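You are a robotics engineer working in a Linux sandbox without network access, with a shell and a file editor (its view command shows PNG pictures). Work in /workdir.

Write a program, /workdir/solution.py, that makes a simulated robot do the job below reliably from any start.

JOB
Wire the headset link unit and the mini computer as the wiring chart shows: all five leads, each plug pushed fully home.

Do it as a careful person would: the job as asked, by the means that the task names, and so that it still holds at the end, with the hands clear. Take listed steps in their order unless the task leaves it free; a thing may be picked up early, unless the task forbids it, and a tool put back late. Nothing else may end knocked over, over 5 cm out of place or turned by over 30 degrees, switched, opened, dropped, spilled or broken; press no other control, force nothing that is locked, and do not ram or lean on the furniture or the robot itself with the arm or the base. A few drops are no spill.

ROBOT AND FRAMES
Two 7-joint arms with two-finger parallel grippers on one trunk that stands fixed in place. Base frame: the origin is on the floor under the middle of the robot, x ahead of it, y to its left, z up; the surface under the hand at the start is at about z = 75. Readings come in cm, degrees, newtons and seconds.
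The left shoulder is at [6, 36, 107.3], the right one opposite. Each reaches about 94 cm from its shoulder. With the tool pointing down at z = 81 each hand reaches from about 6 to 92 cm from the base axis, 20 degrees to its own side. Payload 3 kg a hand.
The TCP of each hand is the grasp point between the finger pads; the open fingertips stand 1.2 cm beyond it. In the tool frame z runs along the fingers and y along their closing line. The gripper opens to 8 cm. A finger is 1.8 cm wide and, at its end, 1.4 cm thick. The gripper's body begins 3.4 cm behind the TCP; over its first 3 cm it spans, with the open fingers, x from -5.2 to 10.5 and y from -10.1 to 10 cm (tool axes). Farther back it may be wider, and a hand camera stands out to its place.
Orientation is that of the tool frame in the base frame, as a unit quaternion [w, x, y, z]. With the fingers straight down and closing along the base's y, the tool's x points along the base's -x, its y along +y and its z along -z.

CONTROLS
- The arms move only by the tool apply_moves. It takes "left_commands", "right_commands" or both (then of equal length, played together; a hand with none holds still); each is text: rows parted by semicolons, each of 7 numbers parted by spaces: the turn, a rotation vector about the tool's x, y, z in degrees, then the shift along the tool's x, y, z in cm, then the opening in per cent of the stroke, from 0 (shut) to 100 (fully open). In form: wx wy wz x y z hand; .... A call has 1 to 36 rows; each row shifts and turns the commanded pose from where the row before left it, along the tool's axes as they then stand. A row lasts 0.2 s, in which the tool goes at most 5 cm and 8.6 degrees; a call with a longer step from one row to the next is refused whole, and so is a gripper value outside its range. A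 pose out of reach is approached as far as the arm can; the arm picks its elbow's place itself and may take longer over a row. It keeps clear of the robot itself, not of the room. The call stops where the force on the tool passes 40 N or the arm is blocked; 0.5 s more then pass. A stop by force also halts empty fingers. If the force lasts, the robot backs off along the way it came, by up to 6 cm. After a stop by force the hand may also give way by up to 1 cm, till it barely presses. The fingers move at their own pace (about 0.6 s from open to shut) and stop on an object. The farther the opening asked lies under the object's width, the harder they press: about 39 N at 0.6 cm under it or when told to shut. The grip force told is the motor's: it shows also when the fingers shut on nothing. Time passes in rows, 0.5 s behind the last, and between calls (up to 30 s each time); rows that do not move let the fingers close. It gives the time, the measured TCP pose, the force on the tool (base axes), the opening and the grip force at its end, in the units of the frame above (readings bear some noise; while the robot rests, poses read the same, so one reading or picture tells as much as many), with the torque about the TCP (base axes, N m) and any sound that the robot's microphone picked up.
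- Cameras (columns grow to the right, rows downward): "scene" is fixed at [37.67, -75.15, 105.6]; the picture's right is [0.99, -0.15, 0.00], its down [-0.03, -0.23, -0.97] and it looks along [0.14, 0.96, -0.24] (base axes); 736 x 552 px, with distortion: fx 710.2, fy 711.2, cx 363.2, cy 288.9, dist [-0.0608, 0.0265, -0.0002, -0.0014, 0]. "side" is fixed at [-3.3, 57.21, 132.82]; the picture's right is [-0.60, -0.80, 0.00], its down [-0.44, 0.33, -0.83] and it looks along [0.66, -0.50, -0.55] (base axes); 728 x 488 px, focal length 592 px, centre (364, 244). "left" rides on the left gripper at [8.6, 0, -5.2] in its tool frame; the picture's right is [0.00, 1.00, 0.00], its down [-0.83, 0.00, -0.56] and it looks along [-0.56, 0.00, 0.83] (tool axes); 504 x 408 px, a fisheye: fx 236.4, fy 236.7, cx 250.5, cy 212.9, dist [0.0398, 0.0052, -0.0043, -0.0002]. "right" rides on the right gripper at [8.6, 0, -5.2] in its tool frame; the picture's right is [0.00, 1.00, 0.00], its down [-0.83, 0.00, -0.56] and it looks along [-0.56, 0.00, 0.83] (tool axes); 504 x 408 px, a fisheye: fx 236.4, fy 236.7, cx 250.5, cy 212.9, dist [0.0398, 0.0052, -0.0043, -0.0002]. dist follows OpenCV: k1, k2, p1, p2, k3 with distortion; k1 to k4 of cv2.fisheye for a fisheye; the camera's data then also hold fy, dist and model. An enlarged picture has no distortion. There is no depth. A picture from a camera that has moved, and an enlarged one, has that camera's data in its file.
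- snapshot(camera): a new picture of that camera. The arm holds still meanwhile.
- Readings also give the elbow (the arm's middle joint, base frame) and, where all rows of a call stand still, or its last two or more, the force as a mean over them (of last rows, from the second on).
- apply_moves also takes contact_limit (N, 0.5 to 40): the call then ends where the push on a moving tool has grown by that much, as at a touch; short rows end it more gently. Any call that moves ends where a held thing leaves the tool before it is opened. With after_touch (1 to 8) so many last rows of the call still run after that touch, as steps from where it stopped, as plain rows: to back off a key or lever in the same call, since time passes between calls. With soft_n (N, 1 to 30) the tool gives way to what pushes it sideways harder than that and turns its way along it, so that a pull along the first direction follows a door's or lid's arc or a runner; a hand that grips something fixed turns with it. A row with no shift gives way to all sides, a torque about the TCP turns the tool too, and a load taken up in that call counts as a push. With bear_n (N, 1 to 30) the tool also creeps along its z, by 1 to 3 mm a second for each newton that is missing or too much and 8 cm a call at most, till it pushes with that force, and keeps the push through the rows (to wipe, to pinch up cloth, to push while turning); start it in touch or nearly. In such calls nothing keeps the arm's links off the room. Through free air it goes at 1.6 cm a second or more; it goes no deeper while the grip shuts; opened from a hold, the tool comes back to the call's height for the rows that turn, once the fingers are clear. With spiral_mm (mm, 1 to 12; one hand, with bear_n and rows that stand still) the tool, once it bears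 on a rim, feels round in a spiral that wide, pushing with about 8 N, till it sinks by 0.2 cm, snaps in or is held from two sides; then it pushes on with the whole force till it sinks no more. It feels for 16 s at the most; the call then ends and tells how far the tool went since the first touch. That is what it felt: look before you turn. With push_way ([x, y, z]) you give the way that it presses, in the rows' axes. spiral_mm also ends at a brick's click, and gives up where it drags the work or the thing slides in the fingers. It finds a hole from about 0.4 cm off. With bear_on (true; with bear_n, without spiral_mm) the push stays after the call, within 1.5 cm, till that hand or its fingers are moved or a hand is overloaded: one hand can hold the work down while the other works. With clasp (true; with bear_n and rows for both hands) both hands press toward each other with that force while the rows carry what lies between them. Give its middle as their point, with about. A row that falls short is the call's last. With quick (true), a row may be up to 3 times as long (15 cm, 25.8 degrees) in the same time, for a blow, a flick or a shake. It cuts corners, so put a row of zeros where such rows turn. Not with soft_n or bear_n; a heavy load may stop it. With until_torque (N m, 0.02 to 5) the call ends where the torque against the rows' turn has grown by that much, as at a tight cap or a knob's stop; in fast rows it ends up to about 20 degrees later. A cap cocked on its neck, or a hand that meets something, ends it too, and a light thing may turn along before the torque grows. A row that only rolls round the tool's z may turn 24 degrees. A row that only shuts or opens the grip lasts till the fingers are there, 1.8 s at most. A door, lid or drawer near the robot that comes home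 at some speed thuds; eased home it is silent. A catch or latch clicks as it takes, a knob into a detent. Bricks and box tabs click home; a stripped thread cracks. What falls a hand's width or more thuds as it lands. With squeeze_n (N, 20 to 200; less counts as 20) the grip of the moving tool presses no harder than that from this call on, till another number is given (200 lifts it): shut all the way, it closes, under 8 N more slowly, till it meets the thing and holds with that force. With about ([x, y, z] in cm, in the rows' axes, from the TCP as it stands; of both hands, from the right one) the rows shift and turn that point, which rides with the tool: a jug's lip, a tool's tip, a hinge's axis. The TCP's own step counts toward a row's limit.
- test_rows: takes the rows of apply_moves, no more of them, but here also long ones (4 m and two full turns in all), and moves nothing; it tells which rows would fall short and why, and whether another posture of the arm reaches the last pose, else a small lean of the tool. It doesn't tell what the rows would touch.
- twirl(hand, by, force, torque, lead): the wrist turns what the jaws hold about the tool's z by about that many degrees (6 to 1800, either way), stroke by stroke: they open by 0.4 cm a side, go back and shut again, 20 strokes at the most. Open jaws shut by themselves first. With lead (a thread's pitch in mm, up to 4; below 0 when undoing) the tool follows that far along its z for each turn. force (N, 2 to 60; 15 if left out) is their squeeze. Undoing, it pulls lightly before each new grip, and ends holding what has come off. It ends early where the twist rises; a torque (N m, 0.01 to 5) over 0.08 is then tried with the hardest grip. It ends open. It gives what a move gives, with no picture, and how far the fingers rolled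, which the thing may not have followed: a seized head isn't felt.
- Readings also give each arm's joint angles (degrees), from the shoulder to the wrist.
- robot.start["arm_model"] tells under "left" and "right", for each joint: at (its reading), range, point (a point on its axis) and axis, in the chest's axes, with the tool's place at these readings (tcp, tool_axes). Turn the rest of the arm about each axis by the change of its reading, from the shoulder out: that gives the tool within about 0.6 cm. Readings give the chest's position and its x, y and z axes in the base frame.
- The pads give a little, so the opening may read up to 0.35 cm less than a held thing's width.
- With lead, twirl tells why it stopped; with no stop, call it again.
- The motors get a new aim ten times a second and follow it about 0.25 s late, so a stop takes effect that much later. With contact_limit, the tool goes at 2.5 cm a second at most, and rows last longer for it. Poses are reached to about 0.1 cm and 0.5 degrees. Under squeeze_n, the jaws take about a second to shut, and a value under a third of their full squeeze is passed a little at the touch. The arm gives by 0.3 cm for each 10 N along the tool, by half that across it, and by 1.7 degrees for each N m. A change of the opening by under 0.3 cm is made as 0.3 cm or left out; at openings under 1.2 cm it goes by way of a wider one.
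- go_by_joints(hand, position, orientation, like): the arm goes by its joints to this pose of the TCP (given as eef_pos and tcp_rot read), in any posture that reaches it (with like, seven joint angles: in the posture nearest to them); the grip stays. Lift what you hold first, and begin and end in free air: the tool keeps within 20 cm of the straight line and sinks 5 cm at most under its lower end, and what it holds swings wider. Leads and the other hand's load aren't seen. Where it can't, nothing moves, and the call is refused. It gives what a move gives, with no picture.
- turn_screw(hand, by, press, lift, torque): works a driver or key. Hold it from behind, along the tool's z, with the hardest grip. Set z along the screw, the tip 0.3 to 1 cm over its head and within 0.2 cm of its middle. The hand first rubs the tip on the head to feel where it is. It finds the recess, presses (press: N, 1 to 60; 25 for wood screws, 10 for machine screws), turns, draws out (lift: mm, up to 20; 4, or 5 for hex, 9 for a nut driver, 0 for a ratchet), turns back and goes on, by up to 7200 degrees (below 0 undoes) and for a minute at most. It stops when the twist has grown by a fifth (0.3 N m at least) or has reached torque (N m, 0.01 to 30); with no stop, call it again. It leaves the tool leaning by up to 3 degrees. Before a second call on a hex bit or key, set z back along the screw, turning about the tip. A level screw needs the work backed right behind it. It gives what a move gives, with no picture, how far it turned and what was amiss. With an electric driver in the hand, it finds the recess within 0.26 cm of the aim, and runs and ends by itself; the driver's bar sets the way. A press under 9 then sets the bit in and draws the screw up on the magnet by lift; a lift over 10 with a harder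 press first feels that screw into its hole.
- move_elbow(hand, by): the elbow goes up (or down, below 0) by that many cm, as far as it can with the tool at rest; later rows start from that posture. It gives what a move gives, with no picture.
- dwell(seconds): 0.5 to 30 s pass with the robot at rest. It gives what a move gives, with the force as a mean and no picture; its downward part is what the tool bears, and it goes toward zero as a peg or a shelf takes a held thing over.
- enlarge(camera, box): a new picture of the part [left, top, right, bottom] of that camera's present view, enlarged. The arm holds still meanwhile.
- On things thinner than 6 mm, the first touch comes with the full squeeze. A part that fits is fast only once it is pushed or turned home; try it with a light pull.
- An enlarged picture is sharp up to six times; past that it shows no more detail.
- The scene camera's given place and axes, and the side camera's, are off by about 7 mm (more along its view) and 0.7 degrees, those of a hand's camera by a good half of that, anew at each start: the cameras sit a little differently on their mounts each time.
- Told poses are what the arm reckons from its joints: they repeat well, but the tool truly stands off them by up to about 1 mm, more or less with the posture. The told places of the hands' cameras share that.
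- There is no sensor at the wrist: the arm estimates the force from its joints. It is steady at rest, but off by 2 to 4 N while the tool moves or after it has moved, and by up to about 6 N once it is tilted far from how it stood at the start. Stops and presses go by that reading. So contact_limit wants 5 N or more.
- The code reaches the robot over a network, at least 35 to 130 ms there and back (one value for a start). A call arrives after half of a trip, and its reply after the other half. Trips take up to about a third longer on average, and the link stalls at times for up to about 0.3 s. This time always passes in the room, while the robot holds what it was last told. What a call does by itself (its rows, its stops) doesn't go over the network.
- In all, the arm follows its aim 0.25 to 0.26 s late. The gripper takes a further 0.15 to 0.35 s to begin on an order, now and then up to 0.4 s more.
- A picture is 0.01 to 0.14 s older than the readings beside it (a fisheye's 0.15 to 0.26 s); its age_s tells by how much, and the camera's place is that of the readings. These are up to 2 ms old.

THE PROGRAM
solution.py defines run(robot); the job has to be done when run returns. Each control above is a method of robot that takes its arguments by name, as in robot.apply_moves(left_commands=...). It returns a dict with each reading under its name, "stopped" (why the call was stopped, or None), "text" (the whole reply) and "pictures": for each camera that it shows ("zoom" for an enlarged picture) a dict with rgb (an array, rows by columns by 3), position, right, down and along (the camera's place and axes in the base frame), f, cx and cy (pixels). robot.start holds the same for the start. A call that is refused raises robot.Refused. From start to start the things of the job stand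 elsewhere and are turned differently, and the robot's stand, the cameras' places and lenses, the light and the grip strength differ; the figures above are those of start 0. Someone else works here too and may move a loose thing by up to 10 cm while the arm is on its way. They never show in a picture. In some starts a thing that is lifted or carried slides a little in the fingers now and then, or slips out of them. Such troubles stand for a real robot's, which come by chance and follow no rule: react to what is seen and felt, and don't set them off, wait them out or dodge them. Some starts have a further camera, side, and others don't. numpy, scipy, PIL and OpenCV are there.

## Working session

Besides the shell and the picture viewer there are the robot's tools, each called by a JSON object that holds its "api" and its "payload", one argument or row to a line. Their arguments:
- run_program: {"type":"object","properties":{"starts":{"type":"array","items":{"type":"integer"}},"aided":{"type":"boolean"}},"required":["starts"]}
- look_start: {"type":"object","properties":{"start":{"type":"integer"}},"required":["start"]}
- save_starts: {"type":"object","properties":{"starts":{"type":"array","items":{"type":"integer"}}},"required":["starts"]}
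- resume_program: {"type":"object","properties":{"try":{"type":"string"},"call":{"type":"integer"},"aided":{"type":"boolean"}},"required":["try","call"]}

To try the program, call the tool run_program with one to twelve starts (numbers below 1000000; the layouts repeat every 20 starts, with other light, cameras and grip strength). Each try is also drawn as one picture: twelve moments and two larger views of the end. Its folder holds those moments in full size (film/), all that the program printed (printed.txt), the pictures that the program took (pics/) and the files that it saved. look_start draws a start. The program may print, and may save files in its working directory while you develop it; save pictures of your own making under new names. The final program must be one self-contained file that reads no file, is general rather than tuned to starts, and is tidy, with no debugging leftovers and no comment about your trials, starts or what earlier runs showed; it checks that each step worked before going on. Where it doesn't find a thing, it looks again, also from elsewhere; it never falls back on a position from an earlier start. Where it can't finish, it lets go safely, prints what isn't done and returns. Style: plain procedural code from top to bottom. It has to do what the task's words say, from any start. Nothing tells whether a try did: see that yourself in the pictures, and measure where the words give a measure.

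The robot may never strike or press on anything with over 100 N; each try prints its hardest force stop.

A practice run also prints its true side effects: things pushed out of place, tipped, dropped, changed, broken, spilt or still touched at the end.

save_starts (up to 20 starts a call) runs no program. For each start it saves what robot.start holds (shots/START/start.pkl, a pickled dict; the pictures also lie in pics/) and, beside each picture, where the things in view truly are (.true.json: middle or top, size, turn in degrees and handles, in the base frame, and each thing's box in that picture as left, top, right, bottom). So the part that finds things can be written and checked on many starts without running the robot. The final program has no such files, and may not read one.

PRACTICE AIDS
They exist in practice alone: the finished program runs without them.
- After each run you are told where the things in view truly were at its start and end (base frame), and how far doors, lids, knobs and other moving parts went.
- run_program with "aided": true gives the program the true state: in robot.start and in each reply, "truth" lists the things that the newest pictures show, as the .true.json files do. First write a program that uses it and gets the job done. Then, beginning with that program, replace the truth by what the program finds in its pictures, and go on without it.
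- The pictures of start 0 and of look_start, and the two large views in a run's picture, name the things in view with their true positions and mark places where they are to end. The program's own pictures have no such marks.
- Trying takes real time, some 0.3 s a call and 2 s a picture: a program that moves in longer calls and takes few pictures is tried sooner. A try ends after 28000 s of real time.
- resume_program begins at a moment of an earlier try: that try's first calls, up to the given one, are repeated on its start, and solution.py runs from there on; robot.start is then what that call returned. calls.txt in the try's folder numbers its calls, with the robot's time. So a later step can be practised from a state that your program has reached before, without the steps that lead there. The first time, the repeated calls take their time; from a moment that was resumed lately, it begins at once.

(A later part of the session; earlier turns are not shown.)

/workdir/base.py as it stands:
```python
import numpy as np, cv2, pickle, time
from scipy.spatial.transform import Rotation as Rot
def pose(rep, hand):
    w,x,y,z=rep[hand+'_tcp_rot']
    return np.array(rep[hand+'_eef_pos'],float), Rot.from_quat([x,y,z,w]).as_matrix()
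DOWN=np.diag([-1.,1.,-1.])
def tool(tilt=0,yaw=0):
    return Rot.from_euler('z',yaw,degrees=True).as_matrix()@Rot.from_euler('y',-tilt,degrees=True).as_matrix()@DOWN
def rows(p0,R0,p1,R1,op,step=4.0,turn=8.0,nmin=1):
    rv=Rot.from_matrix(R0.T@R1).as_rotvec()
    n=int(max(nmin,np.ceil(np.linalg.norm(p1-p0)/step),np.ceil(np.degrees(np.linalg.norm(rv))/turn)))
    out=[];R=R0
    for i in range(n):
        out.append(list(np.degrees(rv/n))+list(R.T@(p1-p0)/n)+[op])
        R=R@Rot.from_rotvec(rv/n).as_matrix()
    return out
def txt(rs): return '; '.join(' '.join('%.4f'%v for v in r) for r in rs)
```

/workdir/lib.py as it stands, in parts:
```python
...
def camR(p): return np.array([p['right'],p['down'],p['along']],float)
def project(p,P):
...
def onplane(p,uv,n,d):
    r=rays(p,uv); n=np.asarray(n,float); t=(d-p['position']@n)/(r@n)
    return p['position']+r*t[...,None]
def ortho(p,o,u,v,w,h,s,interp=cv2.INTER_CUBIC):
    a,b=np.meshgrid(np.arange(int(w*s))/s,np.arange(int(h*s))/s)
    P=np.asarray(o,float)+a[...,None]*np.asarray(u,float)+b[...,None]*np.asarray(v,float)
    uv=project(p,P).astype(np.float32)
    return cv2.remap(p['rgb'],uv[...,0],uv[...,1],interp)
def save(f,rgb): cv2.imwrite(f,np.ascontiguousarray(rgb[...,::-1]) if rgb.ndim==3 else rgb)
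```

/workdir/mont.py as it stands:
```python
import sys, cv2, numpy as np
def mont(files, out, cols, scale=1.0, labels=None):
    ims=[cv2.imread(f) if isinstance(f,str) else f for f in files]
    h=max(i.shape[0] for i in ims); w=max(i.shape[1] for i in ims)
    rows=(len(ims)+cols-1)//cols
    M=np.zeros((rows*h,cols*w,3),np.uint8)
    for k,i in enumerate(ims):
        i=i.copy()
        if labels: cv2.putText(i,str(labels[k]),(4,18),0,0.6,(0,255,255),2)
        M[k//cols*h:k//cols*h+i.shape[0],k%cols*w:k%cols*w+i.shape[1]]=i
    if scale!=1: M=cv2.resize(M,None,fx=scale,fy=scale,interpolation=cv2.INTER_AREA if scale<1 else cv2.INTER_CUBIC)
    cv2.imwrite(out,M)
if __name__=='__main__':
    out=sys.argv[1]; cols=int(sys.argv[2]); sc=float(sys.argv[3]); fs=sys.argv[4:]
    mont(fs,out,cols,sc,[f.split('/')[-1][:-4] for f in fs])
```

{"api": "run_program", "payload": {
  "starts": [0],
  "aided": true
}}

```text
start 0: the program ran to its end; ended at 17 s after 22 calls; force stops 0; side effects: none; picture: runs/002_start0/film.png
truly, at the start (base frame, cm): red lead middle [38.8, 37.4, 75.2]; red plug middle [49.9, 38.6, 75.6], turned -100.0 degrees; red plug middle [48.9, 32.5, 75.6], turned -100.0 degrees; purple lead middle [44.6, 17.9, 75.4]; purple plug middle [53.6, 24.7, 75.6], turned -67.0 degrees; purple plug middle [55.7, 18.9, 75.6], turned -69.0 degrees; blue lead middle [48.5, 13.5, 75.3]; blue plug middle [59.6, 12.8, 75.5], turned -109.0 degrees; blue plug middle [57.6, 6.9, 75.5], turned -109.0 degrees; yellow lead middle [38.1, -1.4, 75.4]; yellow plug middle [49.4, 0.2, 75.7], turned -94.0 degrees; yellow plug middle [48.7, -5.7, 75.7], turned -98.0 degrees; green lead middle [41.8, -9.4, 75.3]; green plug middle [52.7, -12.7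, 75.6], turned -121.0 degrees; green plug middle [49.6, -18.0, 75.6], turned -123.0 degrees; wiring chart middle [86.6, 13.8, 92.8], turned -90.0 degrees
truly, at the end (base frame, cm): red lead middle [38.8, 37.4, 75.2]; red plug middle [49.9, 38.6, 75.6], turned -100.0 degrees; red plug middle [48.9, 32.5, 75.6], turned -100.0 degrees; purple lead middle [44.6, 17.9, 75.4]; purple plug middle [53.6, 24.7, 75.6], turned -67.0 degrees; purple plug middle [55.7, 18.9, 75.6], turned -69.0 degrees; blue lead middle [48.5, 13.5, 75.3]; blue plug middle [59.6, 12.8, 75.5], turned -109.0 degrees; blue plug middle [57.6, 6.9, 75.5], turned -109.0 degrees; yellow lead middle [38.1, -1.4, 75.4]; yellow plug middle [49.4, 0.2, 75.7], turned -94.0 degrees; yellow plug middle [48.7, -5.7, 75.7], turned -98.0 degrees; green lead middle [41.8, -9.4, 75.3]; green plug middle [52.7, -12.7, 75.6], turned -121.0 degrees; green plug middle [49.6, -18.0, 75.6], turned -123.0 degrees; sorter panel middle [61.0, -42.6, 81.1], turned 0.0 degrees
rr [ 0.05 -0.04  0.07] [ 0.11 -0.07  0.02] None [0.2, -0.6, 1.5] 2.8 []
1.67 times; it has an f, cx and cy of its own
{'position': array([48.06, 35.95, 87.1 ]), 'right': array([4.0e-04, 1.0e+00, 1.6e-03]), 'down': array([ 0.5079, -0.0016,  0.8614]), 'along': array([ 8.614e-01,  4.000e-04, -5.079e-01]), 'f': 395.6, 'cx': 253.0, 'cy': 369.1, 'age_s': 0.217} (504, 504, 3)
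left -> [58, 23, 86] err [-0.03  0.13 -0.01] [ 0.11 -0.07  0.02] None [1.4, -0.4, -0.4] 5.1 []
1.67 times; it has an f, cx and cy of its own
{'position': array([47.97, 23.15, 86.97]), 'right': array([-4.0e-04,  1.0e+00,  1.8e-03]), 'down': array([ 0.5082, -0.0013,  0.8613]), 'along': array([ 0.8613,  0.0012, -0.5082]), 'f': 395.6, 'cx': 253.0, 'cy': 369.1, 'age_s': 0.226} (504, 504, 3)
left -> [58, 11, 86] err [-0.04  0.04  0.03] [0.09 0.04 0.14] None [0.7, -0.4, 0.5] 6.7 []
1.67 times; it has an f, cx and cy of its own
{'position': array([47.96, 11.03, 87.05]), 'right': array([-6.e-04,  1.e+00,  7.e-04]), 'down': array([ 5.097e-01, -3.000e-04,  8.603e-01]), 'along': array([ 0.8603,  0.0009, -0.5097]), 'f': 395.6, 'cx': 253.0, 'cy': 369.1, 'age_s': 0.229} (504, 504, 3)
left -> [55, 35, 105] err [ 0.07 -0.05 -0.12] [-0.23 -0.11  0.11] None [0.9, 0.3, -0.7] 9.9 []
right -> [58, -14, 86] err [-0.02  0.    0.07] [-0.22 -0.07 -0.05] None [-0.1, -2.0, 0.7] 11.7 []
1.67 times; it has an f, cx and cy of its own
{'position': array([ 47.95, -14.03,  87.14]), 'right': array([ 0.001 ,  1.    , -0.0026]), 'down': array([0.5102, 0.0017, 0.86  ]), 'along': array([ 0.86  , -0.0021, -0.5102]), 'f': 395.6, 'cx': 253.0, 'cy': 369.1, 'age_s': 0.201} (504, 504, 3)
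right -> [58, -6, 86] err [ 0.03 -0.03 -0.03] [ 0.27  0.04 -0.17] None [-2.1, -2.0, 0.3] 13.1 []
1.67 times; it has an f, cx and cy of its own
{'position': array([48.  , -6.08, 87.09]), 'right': array([0.0023, 1.    , 0.0059]), 'down': array([ 0.511 , -0.0062,  0.8596]), 'along': array([ 0.8596,  0.001 , -0.511 ]), 'f': 395.6, 'cx': 253.0, 'cy': 369.1, 'age_s': 0.191} (504, 504, 3)
right -> [58, 3, 86] err [ 0.   -0.02  0.01] [ 0.16  0.04 -0.2 ] None [-1.9, -2.5, 0.3] 14.5 []
1.67 times; it has an f, cx and cy of its own
{'position': array([47.94,  2.98, 87.12]), 'right': array([0.0021, 1.    , 0.0055]), 'down': array([ 0.5111, -0.0058,  0.8595]), 'along': array([ 0.8595,  0.001 , -0.5111]), 'f': 395.6, 'cx': 253.0, 'cy': 369.1, 'age_s': 0.204} (504, 504, 3)
right -> [55, -20, 105] err [0.12 0.14 0.04] [ 0.11 -0.34  0.46] None [0.9, -0.6, 0.9] 17.0 []
```

```bash
cd /workdir; ls runs/002_start0 runs/002_start0/pics runs/002_start0/film; head -30 runs/002_start0/printed.txt; cat runs/002_start0/calls.txt | cut -c1-200| head; python3 mont.py v/a.png 3 1 runs/002_start0/pics/*zoom.png
```

```text
runs/002_start0:
calls.txt
film
film.png
pics
printed.txt
solution.py

runs/002_start0/film:
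00_0s.png
01_0s.png
02_5s.png
03_5s.png
04_5s.png
05_12s.png
06_12s.png
07_17s.png
08_17s.png
09_17s.png
10_17s.png
11_17s.png

runs/002_start0/pics:
000_left.json
000_left.png
000_right.json
000_right.png
000_scene.json
000_scene.png
000_side.json
000_side.png
003_left.json
003_left.png
004_zoom.json
004_zoom.png
007_left.json
007_left.png
008_zoom.json
008_zoom.png
010_left.json
010_left.png
011_zoom.json
011_zoom.png
015_right.json
015_right.png
016_zoom.json
016_zoom.png
018_right.json
018_right.png
019_zoom.json
019_zoom.png
021_right.json
021_right.png
022_zoom.json
022_zoom.png
025_zoom.json
025_zoom.png
left -> [55, 35, 95] err [ 0.01 -0.04 -0.05] [0.   0.11 0.  ] None [0.0, 0.5, 0.3] 1.2 []
time_s: 1.2
left_eef_pos: [55.01, 34.96, 94.95]
left_tcp_rot: [-0.001, 0.0, 1.0, 0.0]
left_wrist_force: [0.0, 0.5, 0.3]
left_moment: [-0.11, 0.22, -0.01]
left_grip_width: 8.0
left_grasp_force: 0.0
left_joint angles: [2.0, 0.5, -0.8, 137.7, 0.0, 41.8, 1.2]
left_elbow: [14.48, 35.8, 138.81]
right_eef_pos: [52.1, -11.24, 105.09]
right_tcp_rot: [0.001, -0.001, 1.0, 0.0]
right_wrist_force: [-0.2, -0.6, -0.1]
right_moment: [0.04, -0.02, -0.03]
right_grip_width: 8.0
right_grasp_force: 0.1
right_joint angles: [22.6, -2.9, 5.6, 125.1, 0.3, 57.8, 28.0]
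right_elbow: [11.8, -32.7, 139.3]
left joints allow a turn about the tool's z of: [210.0, -110.0]
chest position: [-0.02, 0.0, 107.29]
chest axes: [[1.0, 0.0, 0.0001], [0.0, 1.0, 0.0001], [-0.0001, -0.0001, 1.0]]
dict_keys(['stopped', 'text', 'time_s', 'left_eef_pos', 'left_tcp_rot', 'left_wrist_force', 'left_moment', 'left_grip_width', 'left_grasp_force', 'left_joint angles', 'left_elbow', 'right_eef_pos', 'right_tcp_rot', 'right_wrist_force', 'right_moment', 'right_grip_width', 'right_grasp_force', 'right_joint angles', 'right_elbow', "left joints allow a turn about the tool's z of", 'chest position', 'chest axes', 'truth', 'pictures'])
left -> [58, 36, 86] err [ 0.05 -0.04  0.07] [ 0.11 -0.07  0.02] None [0.2, -0.6, 1.5] 2.8 []
1.67 times; it has an f, cx and cy of its own
{'position': array([48.06, 35.95, 87.1 ]), 'right': array([4.0e-04, 1.0e+00, 1.6e-03]), 'down': array([ 0.5079, -0.0016,  0.8614]), 'along': array([ 8.614e-01,  4.000e-04, -5.079e-01]), 'f': 395.6, 'cx': 253.0, 'cy': 369.1, 'age_s': 0.217} (504, 504, 3)
left -> [58, 23, 86] err [-0.03  0.13 -0.01] [ 0.11 -0.07  0.02] None [1.4, -0.4, -0.4] 5.1 []
1.67 times; it has an f, cx and cy of its own
{'position': array([47.97, 23.15, 86.97]), 'right': array([-4.0e-04,  1.0e+00,  1.8e-03]), 'down': array([ 0.5082, -0.0013,  0.8613]), 'along': array([ 0.8613,  0.0012, -0.5082]), 'f': 395.6, 'cx': 253.0, 'cy': 369.1, 'age_s': 0.226} (504, 504, 3)
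left -> [58, 11, 86] err [-0.04  0.04  0.03] [0.09 0.04 0.14] None [0.7, -0.4, 0.5] 6.7 []
1.67 times; it has an f, cx and cy of its own
1 1.2 s apply_moves
2 2.8 s apply_moves
3 2.9 s snapshot
4 3.0 s enlarge
5 5.1 s apply_moves
6 5.2 s snapshot
7 5.3 s enlarge
8 6.7 s apply_moves
9 6.8 s snapshot
10 6.9 s enlarge
```

View /workdir/v/a.png

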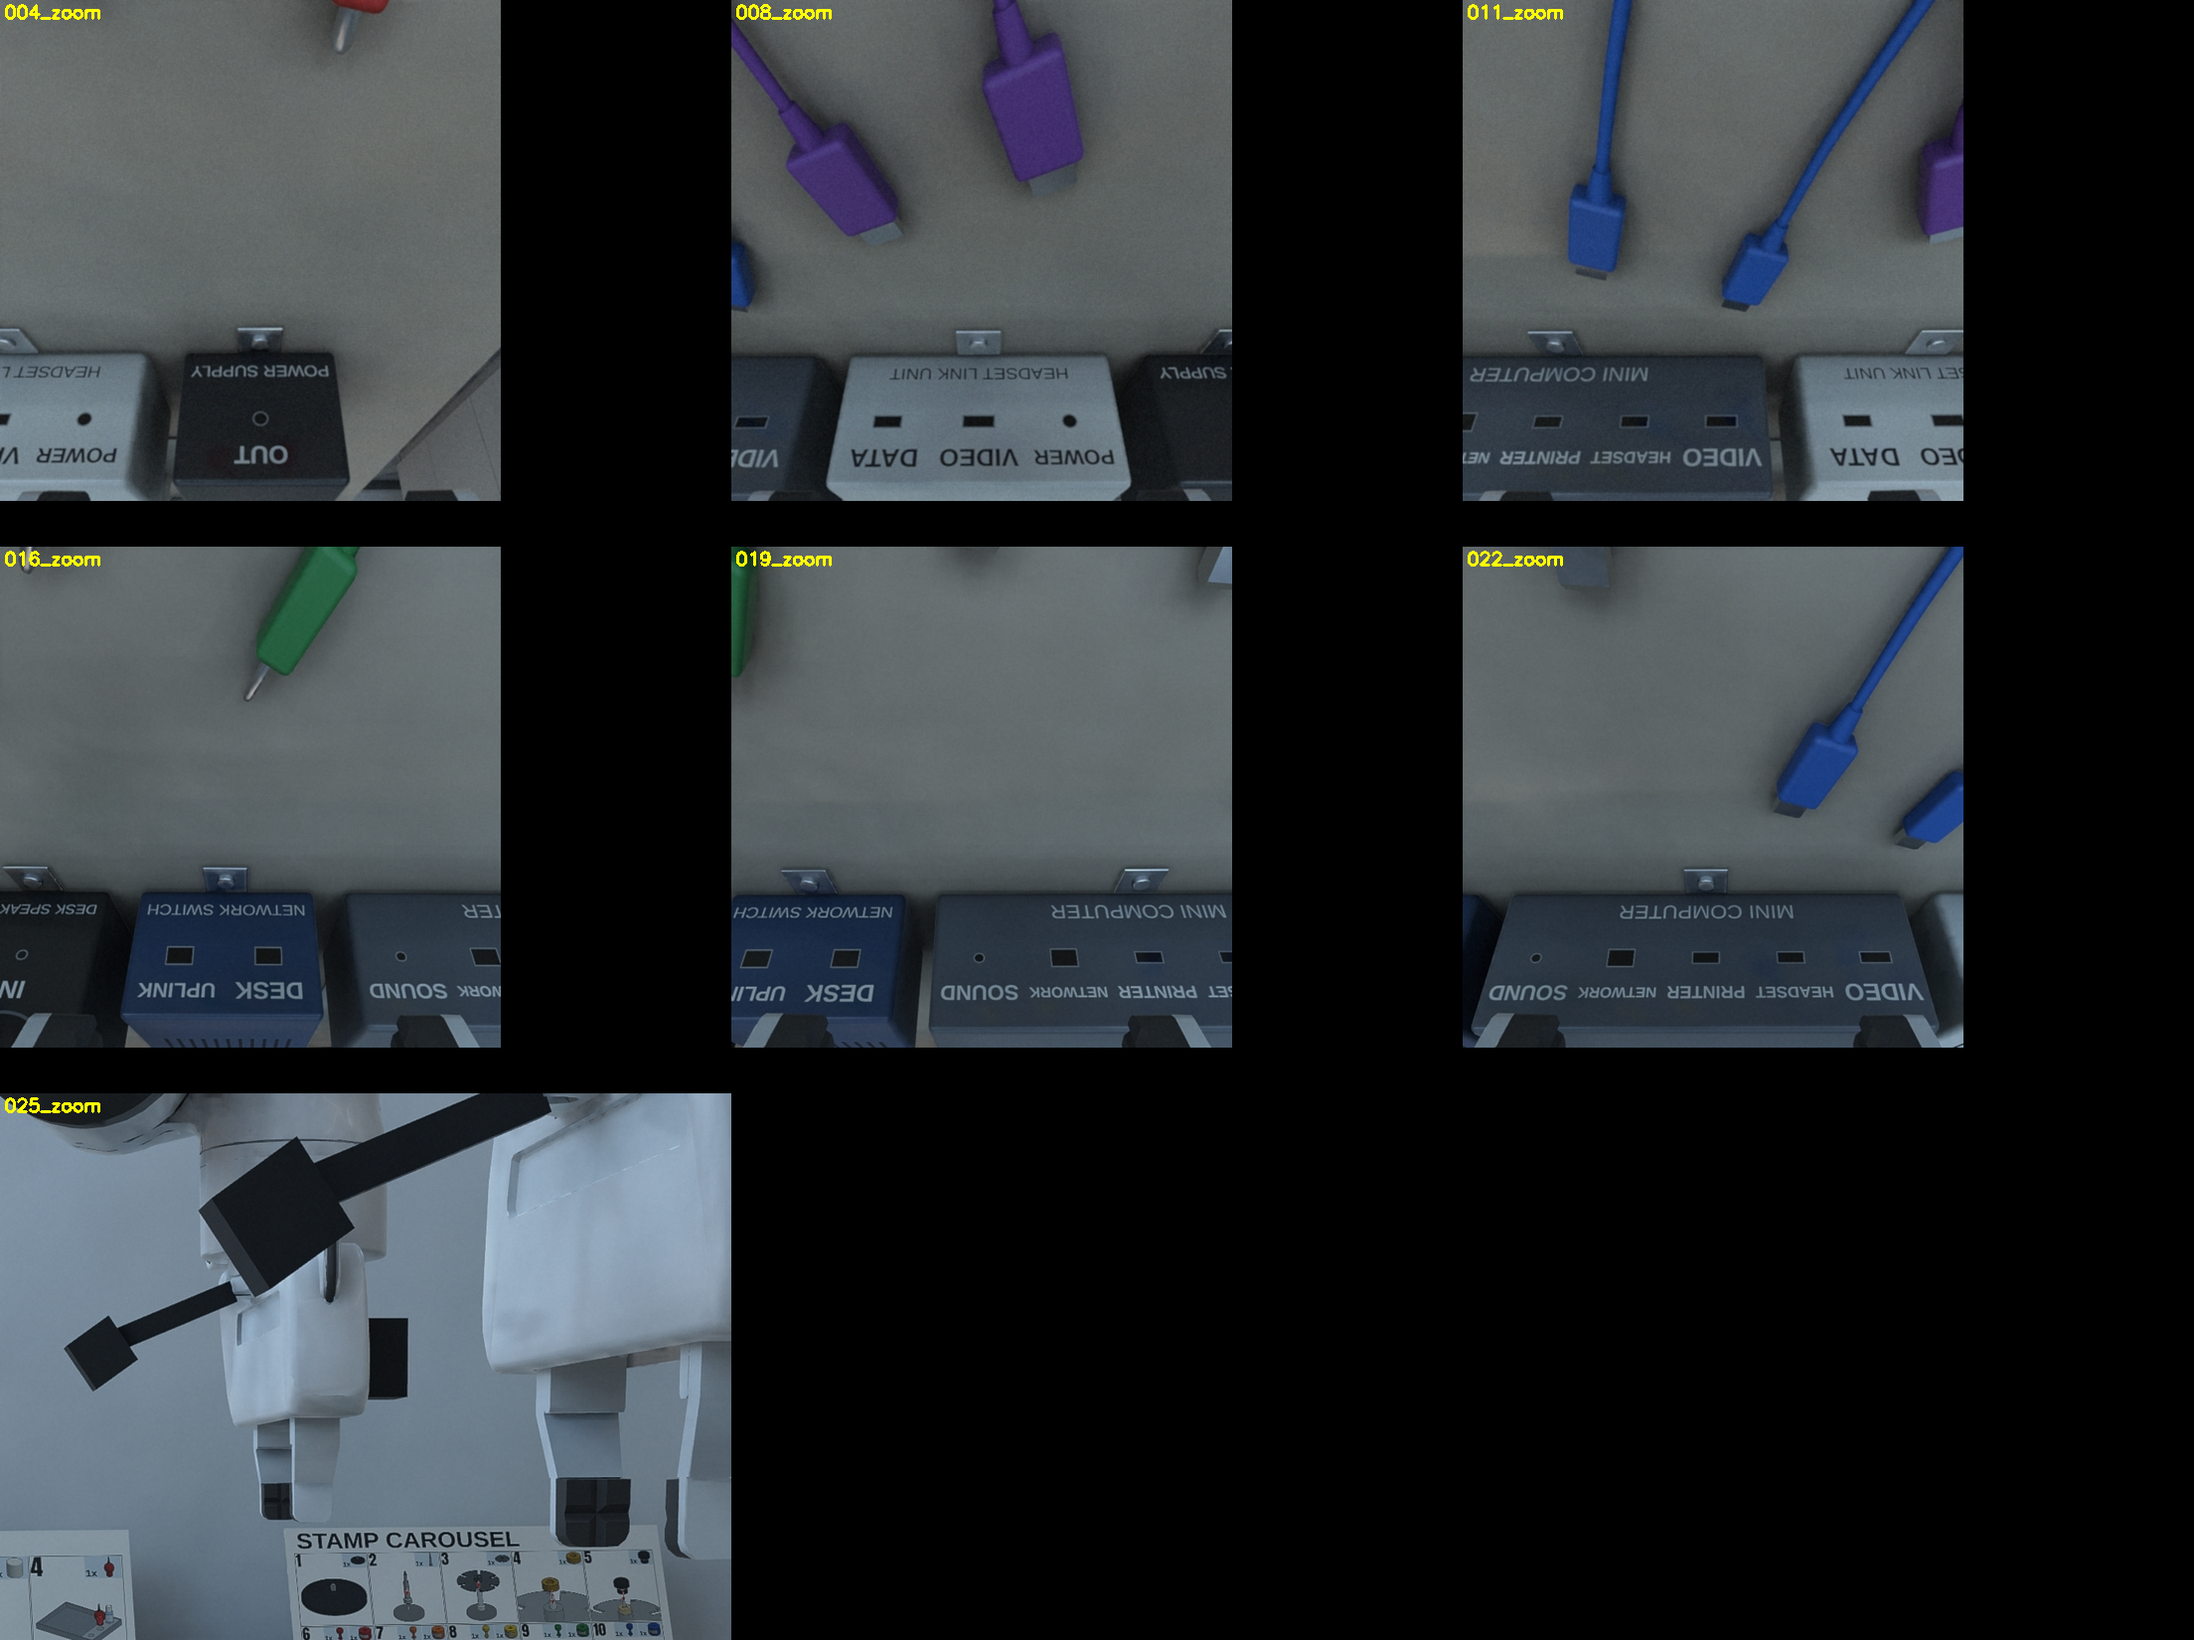

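```bash
cd /workdir; cat > body.py <<'E'
def run(robot):
    last=robot.start
    pics=[]
    def go(hand,p,R,op=100,**kw):
        nonlocal last
        p0,R0=pose(last,hand)
        last=robot.apply_moves(**{hand+'_commands':txt(rows(p0,R0,np.array(p,float),R,op))},**kw)
        if last['stopped']: print(last['text'])
    def zoom(hand,box,tag):
        r=robot.enlarge(camera=hand,box=box)
        p=dict(r['pictures']['zoom']); p['tool']=pose(r,hand); p['hand']=hand; p['tag']=tag; p['box']=box
        pics.append(p)
    go('right',[50,-35,105],tool(0))
    go('left',[55,35,95],tool(0))
    for k,y in enumerate(np.arange(38,-22,-5.0)):
        yaw=[0,20,0,-20][k%4]
        t=[25,15,10,25][k%4]
        c=np.array([66.5,y,78.7])
        R=tool(t,yaw)
        # camera 15 cm from the target, which lies a little above the picture's middle
        d=R@np.array([-0.40,0,0.92]); cam=c-15*d
        p=cam-R@np.array([8.6,0,-5.2])
        print(p.round(1))
        go('left',p,R)
        zoom('left',[150,70,350,270],'front')
    go('left',[50,20,95],tool(0,0))
    go('right',[45,-8,100],tool(50,90))
    zoom('right',[150,70,350,270],'hand')
    robot.snapshot(camera='right')
    go('left',[50,20,95],tool(0,-90))
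    robot.snapshot(camera='right')
    zoom('right',[100,70,400,370],'hand')
    pickle.dump(pics,open('cal.pkl','wb'))
E
cat base.py body.py > solution.py
```

```text
(no output)
```

{"api": "run_program", "payload": {
  "starts": [0]
}}

```text
start 0: the program crashed; ended at 5 s after 4 calls; force stops 0; side effects: none; picture: runs/003_start0/film.png
truly, at the start (base frame, cm): red lead middle [38.8, 37.4, 75.2]; red plug middle [49.9, 38.6, 75.6], turned -100.0 degrees; red plug middle [48.9, 32.5, 75.6], turned -100.0 degrees; purple lead middle [44.6, 17.9, 75.4]; purple plug middle [53.6, 24.7, 75.6], turned -67.0 degrees; purple plug middle [55.7, 18.9, 75.6], turned -69.0 degrees; blue lead middle [48.5, 13.5, 75.3]; blue plug middle [59.6, 12.8, 75.5], turned -109.0 degrees; blue plug middle [57.6, 6.9, 75.5], turned -109.0 degrees; yellow lead middle [38.1, -1.4, 75.4]; yellow plug middle [49.4, 0.2, 75.7], turned -94.0 degrees; yellow plug middle [48.7, -5.7, 75.7], turned -98.0 degrees; green lead middle [41.8, -9.4, 75.3]; green plug middle [52.7, -12.7, 75.6], turned -121.0 degrees; green plug middle [49.6, -18.0, 75.6], turned -123.0 degrees; wiring chart middle [86.6, 13.8, 92.8], turned -90.0 degrees
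truly, at the end (base frame, cm): red lead middle [38.8, 37.4, 75.2]; red plug middle [49.9, 38.6, 75.6], turned -100.0 degrees; red plug middle [48.9, 32.5, 75.6], turned -100.0 degrees; purple lead middle [44.6, 17.9, 75.4]; purple plug middle [53.6, 24.7, 75.6], turned -67.0 degrees; purple plug middle [55.7, 18.9, 75.6], turned -69.0 degrees; blue lead middle [48.5, 13.5, 75.3]; blue plug middle [59.6, 12.8, 75.5], turned -109.0 degrees; blue plug middle [57.6, 6.9, 75.5], turned -109.0 degrees; yellow lead middle [38.1, -1.4, 75.4]; yellow plug middle [49.4, 0.2, 75.7], turned -94.0 degrees; yellow plug middle [48.7, -5.7, 75.7], turned -98.0 degrees; green lead middle [41.8, -9.4, 75.3]; green plug middle [52.7, -12.7, 75.6], turned -121.0 degrees; green plug middle [49.6, -18.0, 75.6], turned -123.0 degrees; sorter panel middle [61.0, -42.6, 81.1], turned 0.0 degrees
[65.2 38.  87.6]
Traceback (most recent call last):
  File "solution.py", line 42, in run
    zoom('left',[150,70,350,270],'front')
    ~~~~^^^^^^^^^^^^^^^^^^^^^^^^^^^^^^^^^
  File "solution.py", line 28, in zoom
    p=dict(r['pictures']['zoom']); p['tool']=pose(r,hand); p['hand']=hand; p['tag']=tag; p['box']=box
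                                             ~~~~^^^^^^^^
  File "solution.py", line 4, in pose
    w,x,y,z=rep[hand+'_tcp_rot']
            ~~~^^^^^^^^^^^^^^^^^
KeyError: 'left_tcp_rot'
```

```bash
cd /workdir; ls runs/*; python3 mont.py v/a.png 4 0.75 $(ls runs/003_start0/pics/*zoom.png) $(ls runs/003_start0/pics/*right.png | tail -2)
```

```text
runs/002_start0:
calls.txt
film
film.png
pics
printed.txt
solution.py

runs/003_start0:
calls.txt
film
film.png
pics
printed.txt
solution.py
```

View /workdir/v/a.png

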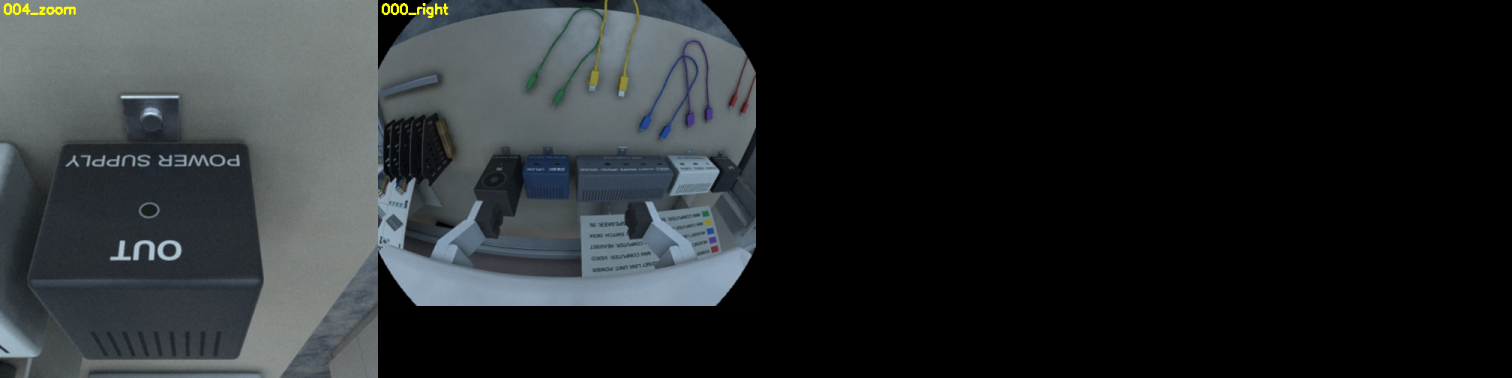

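```bash
cd /workdir; sed -i "s/p\['tool'\]=pose(r,hand)/p['tool']=pose(last,hand)/; s/d=R@np.array(\[-0.40,0,0.92\]); cam=c-15\*d/d=R@np.array([-0.45,0,0.89]); cam=c-19*d/; s/t=\[25,15,10,25\]/t=[35,25,20,35]/" body.py; cat base.py body.py > solution.py
```

```text
(no output)
```

{"api": "run_program", "payload": {
  "starts": [0],
  "aided": true
}}

```text
start 0: the program ran to its end; ended at 32 s after 33 calls; force stops 0; side effects: none; picture: runs/004_start0/film.png
truly, at the start (base frame, cm): red lead middle [38.8, 37.4, 75.2]; red plug middle [49.9, 38.6, 75.6], turned -100.0 degrees; red plug middle [48.9, 32.5, 75.6], turned -100.0 degrees; purple lead middle [44.6, 17.9, 75.4]; purple plug middle [53.6, 24.7, 75.6], turned -67.0 degrees; purple plug middle [55.7, 18.9, 75.6], turned -69.0 degrees; blue lead middle [48.5, 13.5, 75.3]; blue plug middle [59.6, 12.8, 75.5], turned -109.0 degrees; blue plug middle [57.6, 6.9, 75.5], turned -109.0 degrees; yellow lead middle [38.1, -1.4, 75.4]; yellow plug middle [49.4, 0.2, 75.7], turned -94.0 degrees; yellow plug middle [48.7, -5.7, 75.7], turned -98.0 degrees; green lead middle [41.8, -9.4, 75.3]; green plug middle [52.7, -12.7, 75.6], turned -121.0 degrees; green plug middle [49.6, -18.0, 75.6], turned -123.0 degrees; wiring chart middle [86.6, 13.8, 92.8], turned -90.0 degrees
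truly, at the end (base frame, cm): red lead middle [38.8, 37.4, 75.2]; red plug middle [49.9, 38.6, 75.6], turned -100.0 degrees; red plug middle [48.9, 32.5, 75.6], turned -100.0 degrees; purple lead middle [44.6, 17.9, 75.4]; purple plug middle [53.6, 24.7, 75.6], turned -67.0 degrees; purple plug middle [55.7, 18.9, 75.6], turned -69.0 degrees; blue lead middle [48.5, 13.5, 75.3]; blue plug middle [59.6, 12.8, 75.5], turned -109.0 degrees; blue plug middle [57.6, 6.9, 75.5], turned -109.0 degrees; yellow lead middle [38.1, -1.4, 75.4]; yellow plug middle [49.4, 0.2, 75.7], turned -94.0 degrees; yellow plug middle [48.7, -5.7, 75.7], turned -98.0 degrees; green lead middle [41.8, -9.4, 75.3]; green plug middle [52.7, -12.7, 75.6], turned -121.0 degrees; green plug middle [49.6, -18.0, 75.6], turned -123.0 degrees; wiring chart middle [86.6, 13.8, 92.8], turned -90.0 degrees
[59.8 38.  88.3]
[61.9 31.3 89.3]
[62.5 28.  89.7]
[60.2 25.3 88.3]
[59.8 18.  88.3]
[61.9 11.3 89.3]
[62.5  8.  89.7]
[60.2  5.3 88.3]
[59.8 -2.  88.3]
[61.9 -8.7 89.3]
[ 62.5 -12.   89.7]
[ 60.2 -14.7  88.3]
```

```bash
cd /workdir; ls runs/004*; python3 mont.py v/a.png 4 0.75 $(ls runs/004_start0/pics/*zoom.png) $(ls runs/004_start0/pics/*right.png | tail -2)
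```

```text
cal.pkl
calls.txt
film
film.png
pics
printed.txt
solution.py
```

View /workdir/v/a.png

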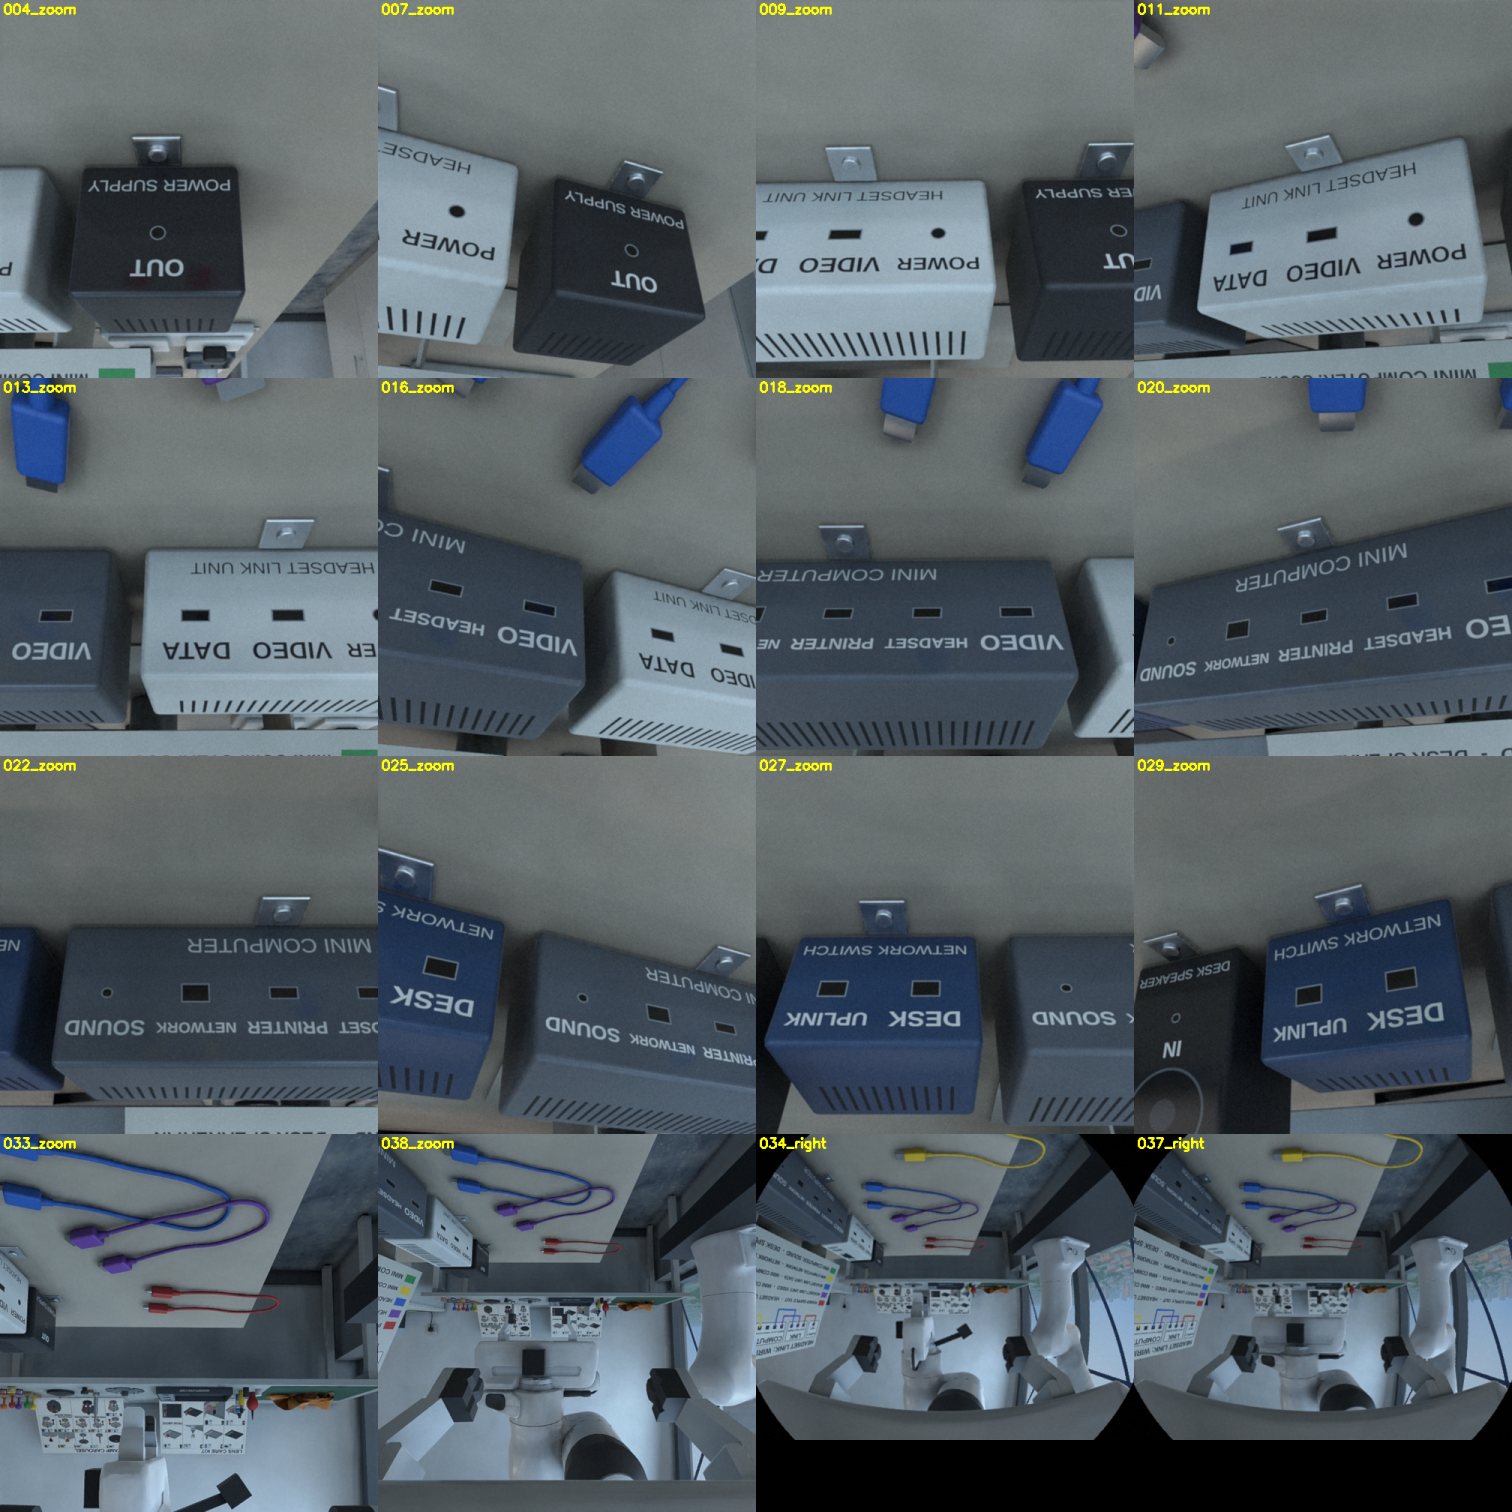

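```bash
cd /workdir; cat > cal1.py <<'E'
from lib import *
from scipy.optimize import least_squares
pics=[p for p in pickle.load(open('runs/004_start0/cal.pkl','rb')) if p['tag']=='front']
S=40
def corr(p,e):
    q=dict(p); R=camR(p); q['position']=p['position']+R.T@e[:3]
    R2=(R.T@Rot.from_rotvec(np.radians(e[3:6])).as_matrix()).T
    q['right'],q['down'],q['along']=R2
    return q
def front(p,xf): return ortho(p,[xf,45,84],[0,-1,0],[0,0,-1],72,10,S)
# matches between rectified pictures
e=np.zeros(6); xf=66.5
sift=cv2.SIFT_create(contrastThreshold=0.02)
for it in range(2):
    O=[front(corr(p,e),xf) for p in pics]
    G=[cv2.cvtColor(o,cv2.COLOR_RGB2GRAY) for o in O]
    M=[]
    for i in range(len(pics)):
        valid=cv2.erode((O[i].sum(2)>0).astype(np.uint8),np.ones((45,45),np.uint8)); valid[:int(2.2*S)]=0; valid[int(8.6*S):]=0
        c=cv2.goodFeaturesToTrack(G[i],80,0.08,15,mask=valid)
        for j in range(i+1,min(i+4,len(pics))):
            vj=cv2.erode((O[j].sum(2)>0).astype(np.uint8),np.ones((85,85),np.uint8))
            for x,y in c[:,0].astype(int):
                if not vj[y,x] or y<42 or y>10*S-42: continue
                r=cv2.matchTemplate(G[j][y-40:y+41,x-40:x+41],G[i][y-16:y+17,x-16:x+17],cv2.TM_CCOEFF_NORMED)
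                _,m,_,(a,b)=cv2.minMaxLoc(r)
                if m<0.9 or not(0<a<48 and 0<b<48): continue
                da=(r[b,a-1]-r[b,a+1])/2/(r[b,a-1]-2*r[b,a]+r[b,a+1]); db=(r[b-1,a]-r[b+1,a])/2/(r[b-1,a]-2*r[b,a]+r[b+1,a])
                Pi=np.array([xf,45-x/S,84-y/S]); Pj=np.array([xf,45-(x+a-24+da)/S,84-(y+b-24+db)/S])
                M.append((i,j,*project(corr(pics[i],e),Pi),*project(corr(pics[j],e),Pj)))
    M=np.array(M); print(len(M))
    def res(v):
        out=[]
        for i,j in sorted({(int(a),int(b)) for a,b in M[:,:2]}):
            m=M[(M[:,0]==i)&(M[:,1]==j)]
            a=onplane(corr(pics[i],v),m[:,2:4],[1,0,0],v[6]); b=onplane(corr(pics[j],v),m[:,4:6],[1,0,0],v[6])
            out.append((a-b)[:,1:].ravel())
        return np.r_[np.concatenate(out)/0.02,v[:3]/0.3,v[3:6]/0.4]
    r=least_squares(res,np.r_[e,xf],loss='cauchy'); e=r.x[:6]; xf=r.x[6]
    print(r.x.round(3),np.median(abs(r.fun))*0.02, np.sqrt(np.diag(np.linalg.inv(r.jac.T@r.jac))).round(3))
O=np.array([front(corr(p,e),xf) for p in pics]).astype(float); V=np.array([cv2.erode((o.sum(2)>0).astype(np.uint8),np.ones((5,5),np.uint8)) for o in O])
A=(O*V[...,None]).sum(0)/np.maximum(V.sum(0),1)[...,None]
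A=np.clip(A*1.4,0,255).astype(np.uint8)
save('v/front.png',A)
save('v/a.png',np.vstack([A[:,:36*S],A[:,36*S:]]))
pickle.dump((e,xf),open('cal1.pkl','wb'))
E
python3 cal1.py
```

```text
959
[ 0.101 -0.156 -0.129 -0.355  0.185  0.109 66.394] 0.04198348695140908 [0.012 0.021 0.007 0.044 0.026 0.01  0.004]
966
[ 0.102 -0.152 -0.123 -0.336  0.176  0.111 66.396] 0.04166114580276492 [0.012 0.021 0.007 0.045 0.025 0.01  0.004]
```

View /workdir/v/a.png

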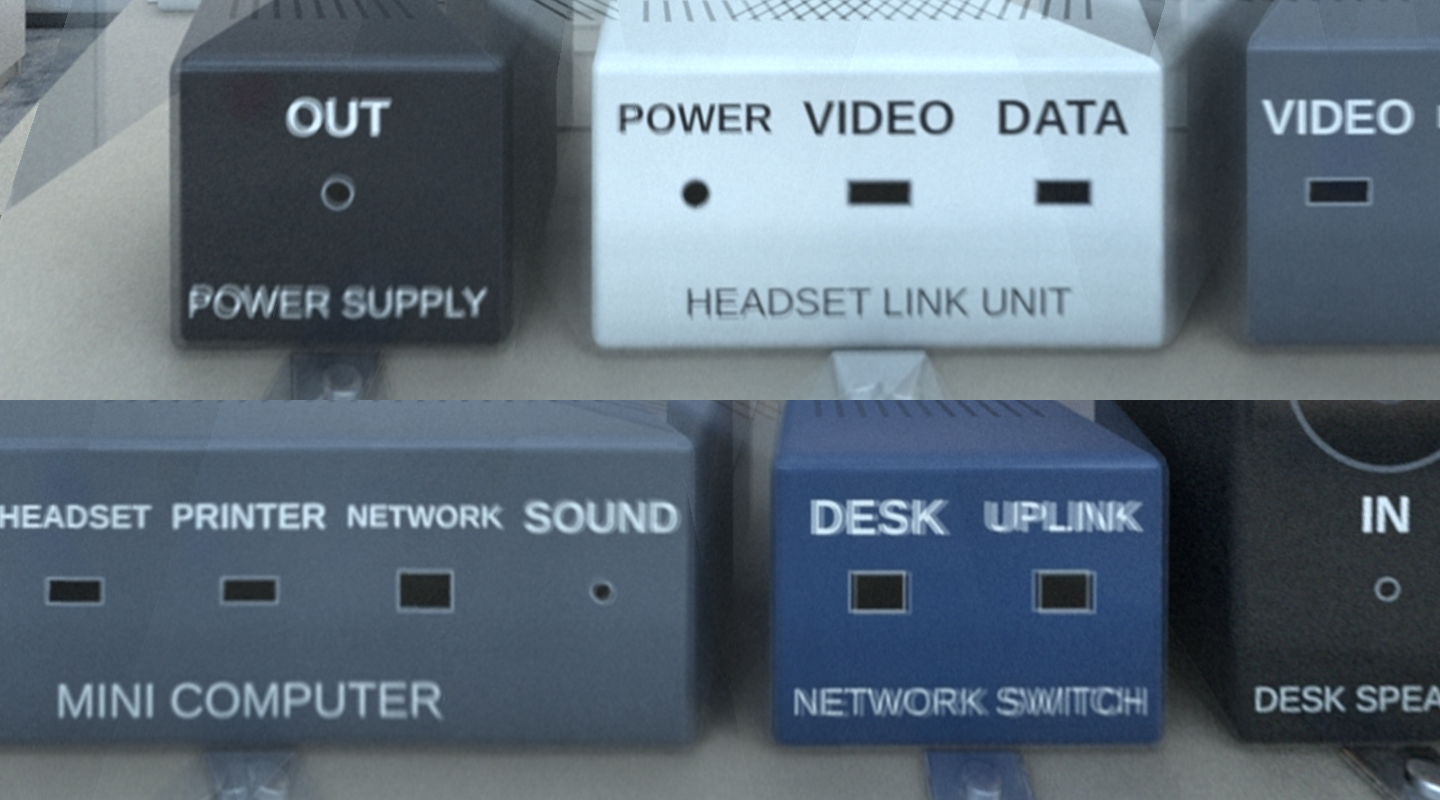

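```bash
cd /workdir; cat >> cal1.py <<'E'
B=np.array([31.2,14.9,-9.3,-21])
def dev(y): return (y[:,None]<B).sum(1)
D=np.zeros(len(M),int)
for k,m in enumerate(M): D[k]=dev(np.array([onplane(corr(pics[int(m[0])],e),m[2:4],[1,0,0],xf)[1]]))[0]
print(np.bincount(D))
N=len(pics)
def res(v,per=0):
    out=[]
    C=[corr(p,v[:6]+(v[11+6*i:17+6*i] if per else 0)) for i,p in enumerate(pics)]
    for i,j in sorted({(int(a),int(b)) for a,b in M[:,:2]}):
        s=(M[:,0]==i)&(M[:,1]==j); m=M[s]
        a=onplane(C[i],m[:,2:4],[1,0,0],v[6+D[s]]); b=onplane(C[j],m[:,4:6],[1,0,0],v[6+D[s]])
        out.append((a-b)[:,1:].ravel())
    return np.r_[np.concatenate(out)/0.01,v[:3]/0.3,v[3:6]/0.4,(v[6:11]-66.4)/1,(v[11:].reshape(-1,6)/[.03,.03,.03,.05,.05,.05]).ravel()]
r=least_squares(res,np.r_[e,[xf]*5],loss='cauchy'); print(r.x.round(3),np.median(abs(r.fun))*0.01)
e=r.x[:6]; XF=r.x[6:11]
r2=least_squares(lambda v:res(v,1),np.r_[r.x,np.zeros(6*N)],loss='cauchy'); print(r2.x[:11].round(3),np.median(abs(r2.fun))*0.01); print(r2.x[11:].reshape(-1,6).round(3))
edges=[45,*B,-27]
A=[]
for d in range(5):
    O=np.array([ortho(corr(p,e),[XF[d],edges[d],84],[0,-1,0],[0,0,-1],edges[d]-edges[d+1]+1e-6,10,S) for p in pics]).astype(float); V=np.array([cv2.erode((o.sum(2)>0).astype(np.uint8),np.ones((5,5),np.uint8)) for o in O])
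    A.append((O*V[...,None]).sum(0)/np.maximum(V.sum(0),1)[...,None])
A=np.clip(np.hstack(A)*1.4,0,255).astype(np.uint8)
save('v/front.png',A)
save('v/a.png',np.vstack([A[:,:36*S],A[:,36*S:72*S]]))
pickle.dump((e,XF),open('cal1.pkl','wb'))
E
python3 cal1.py
```

```text
959
[ 0.101 -0.156 -0.129 -0.355  0.185  0.109 66.394] 0.04198348695140908 [0.012 0.021 0.007 0.044 0.026 0.01  0.004]
966
[ 0.102 -0.152 -0.123 -0.336  0.176  0.111 66.396] 0.04166114580276492 [0.012 0.021 0.007 0.045 0.025 0.01  0.004]
[ 54 339 432 141]
[ 0.106 -0.19  -0.111 -0.314  0.229  0.135 66.49  66.372 66.401 66.259
 66.4  ] 0.038097444561188354
[ 1.6700e-01  4.1000e-02 -7.9000e-02  2.3900e-01  1.9000e-02  1.5200e-01
  6.6458e+01  6.6407e+01  6.6411e+01  6.6416e+01  6.6400e+01] 0.001935947180740527
[[-0.03   0.011 -0.004 -0.007 -0.029 -0.006]
 [ 0.002 -0.023  0.008  0.078 -0.001 -0.225]
 [ 0.02  -0.005  0.01  -0.025 -0.026  0.08 ]
 [ 0.038  0.01  -0.006 -0.119  0.016  0.108]
 [-0.034  0.032 -0.05   0.144  0.04  -0.028]
 [-0.014  0.007  0.004  0.016  0.145  0.089]
 [ 0.053 -0.05  -0.011 -0.053 -0.007  0.188]
 [-0.001 -0.001  0.009  0.136 -0.063 -0.076]
 [-0.013  0.022  0.001  0.034  0.087 -0.01 ]
 [ 0.004 -0.012 -0.008 -0.034  0.006 -0.004]
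 [ 0.162  0.006  0.06  -0.005 -0.027  0.043]
 [ 0.002 -0.03  -0.003  0.009  0.013 -0.075]]
```

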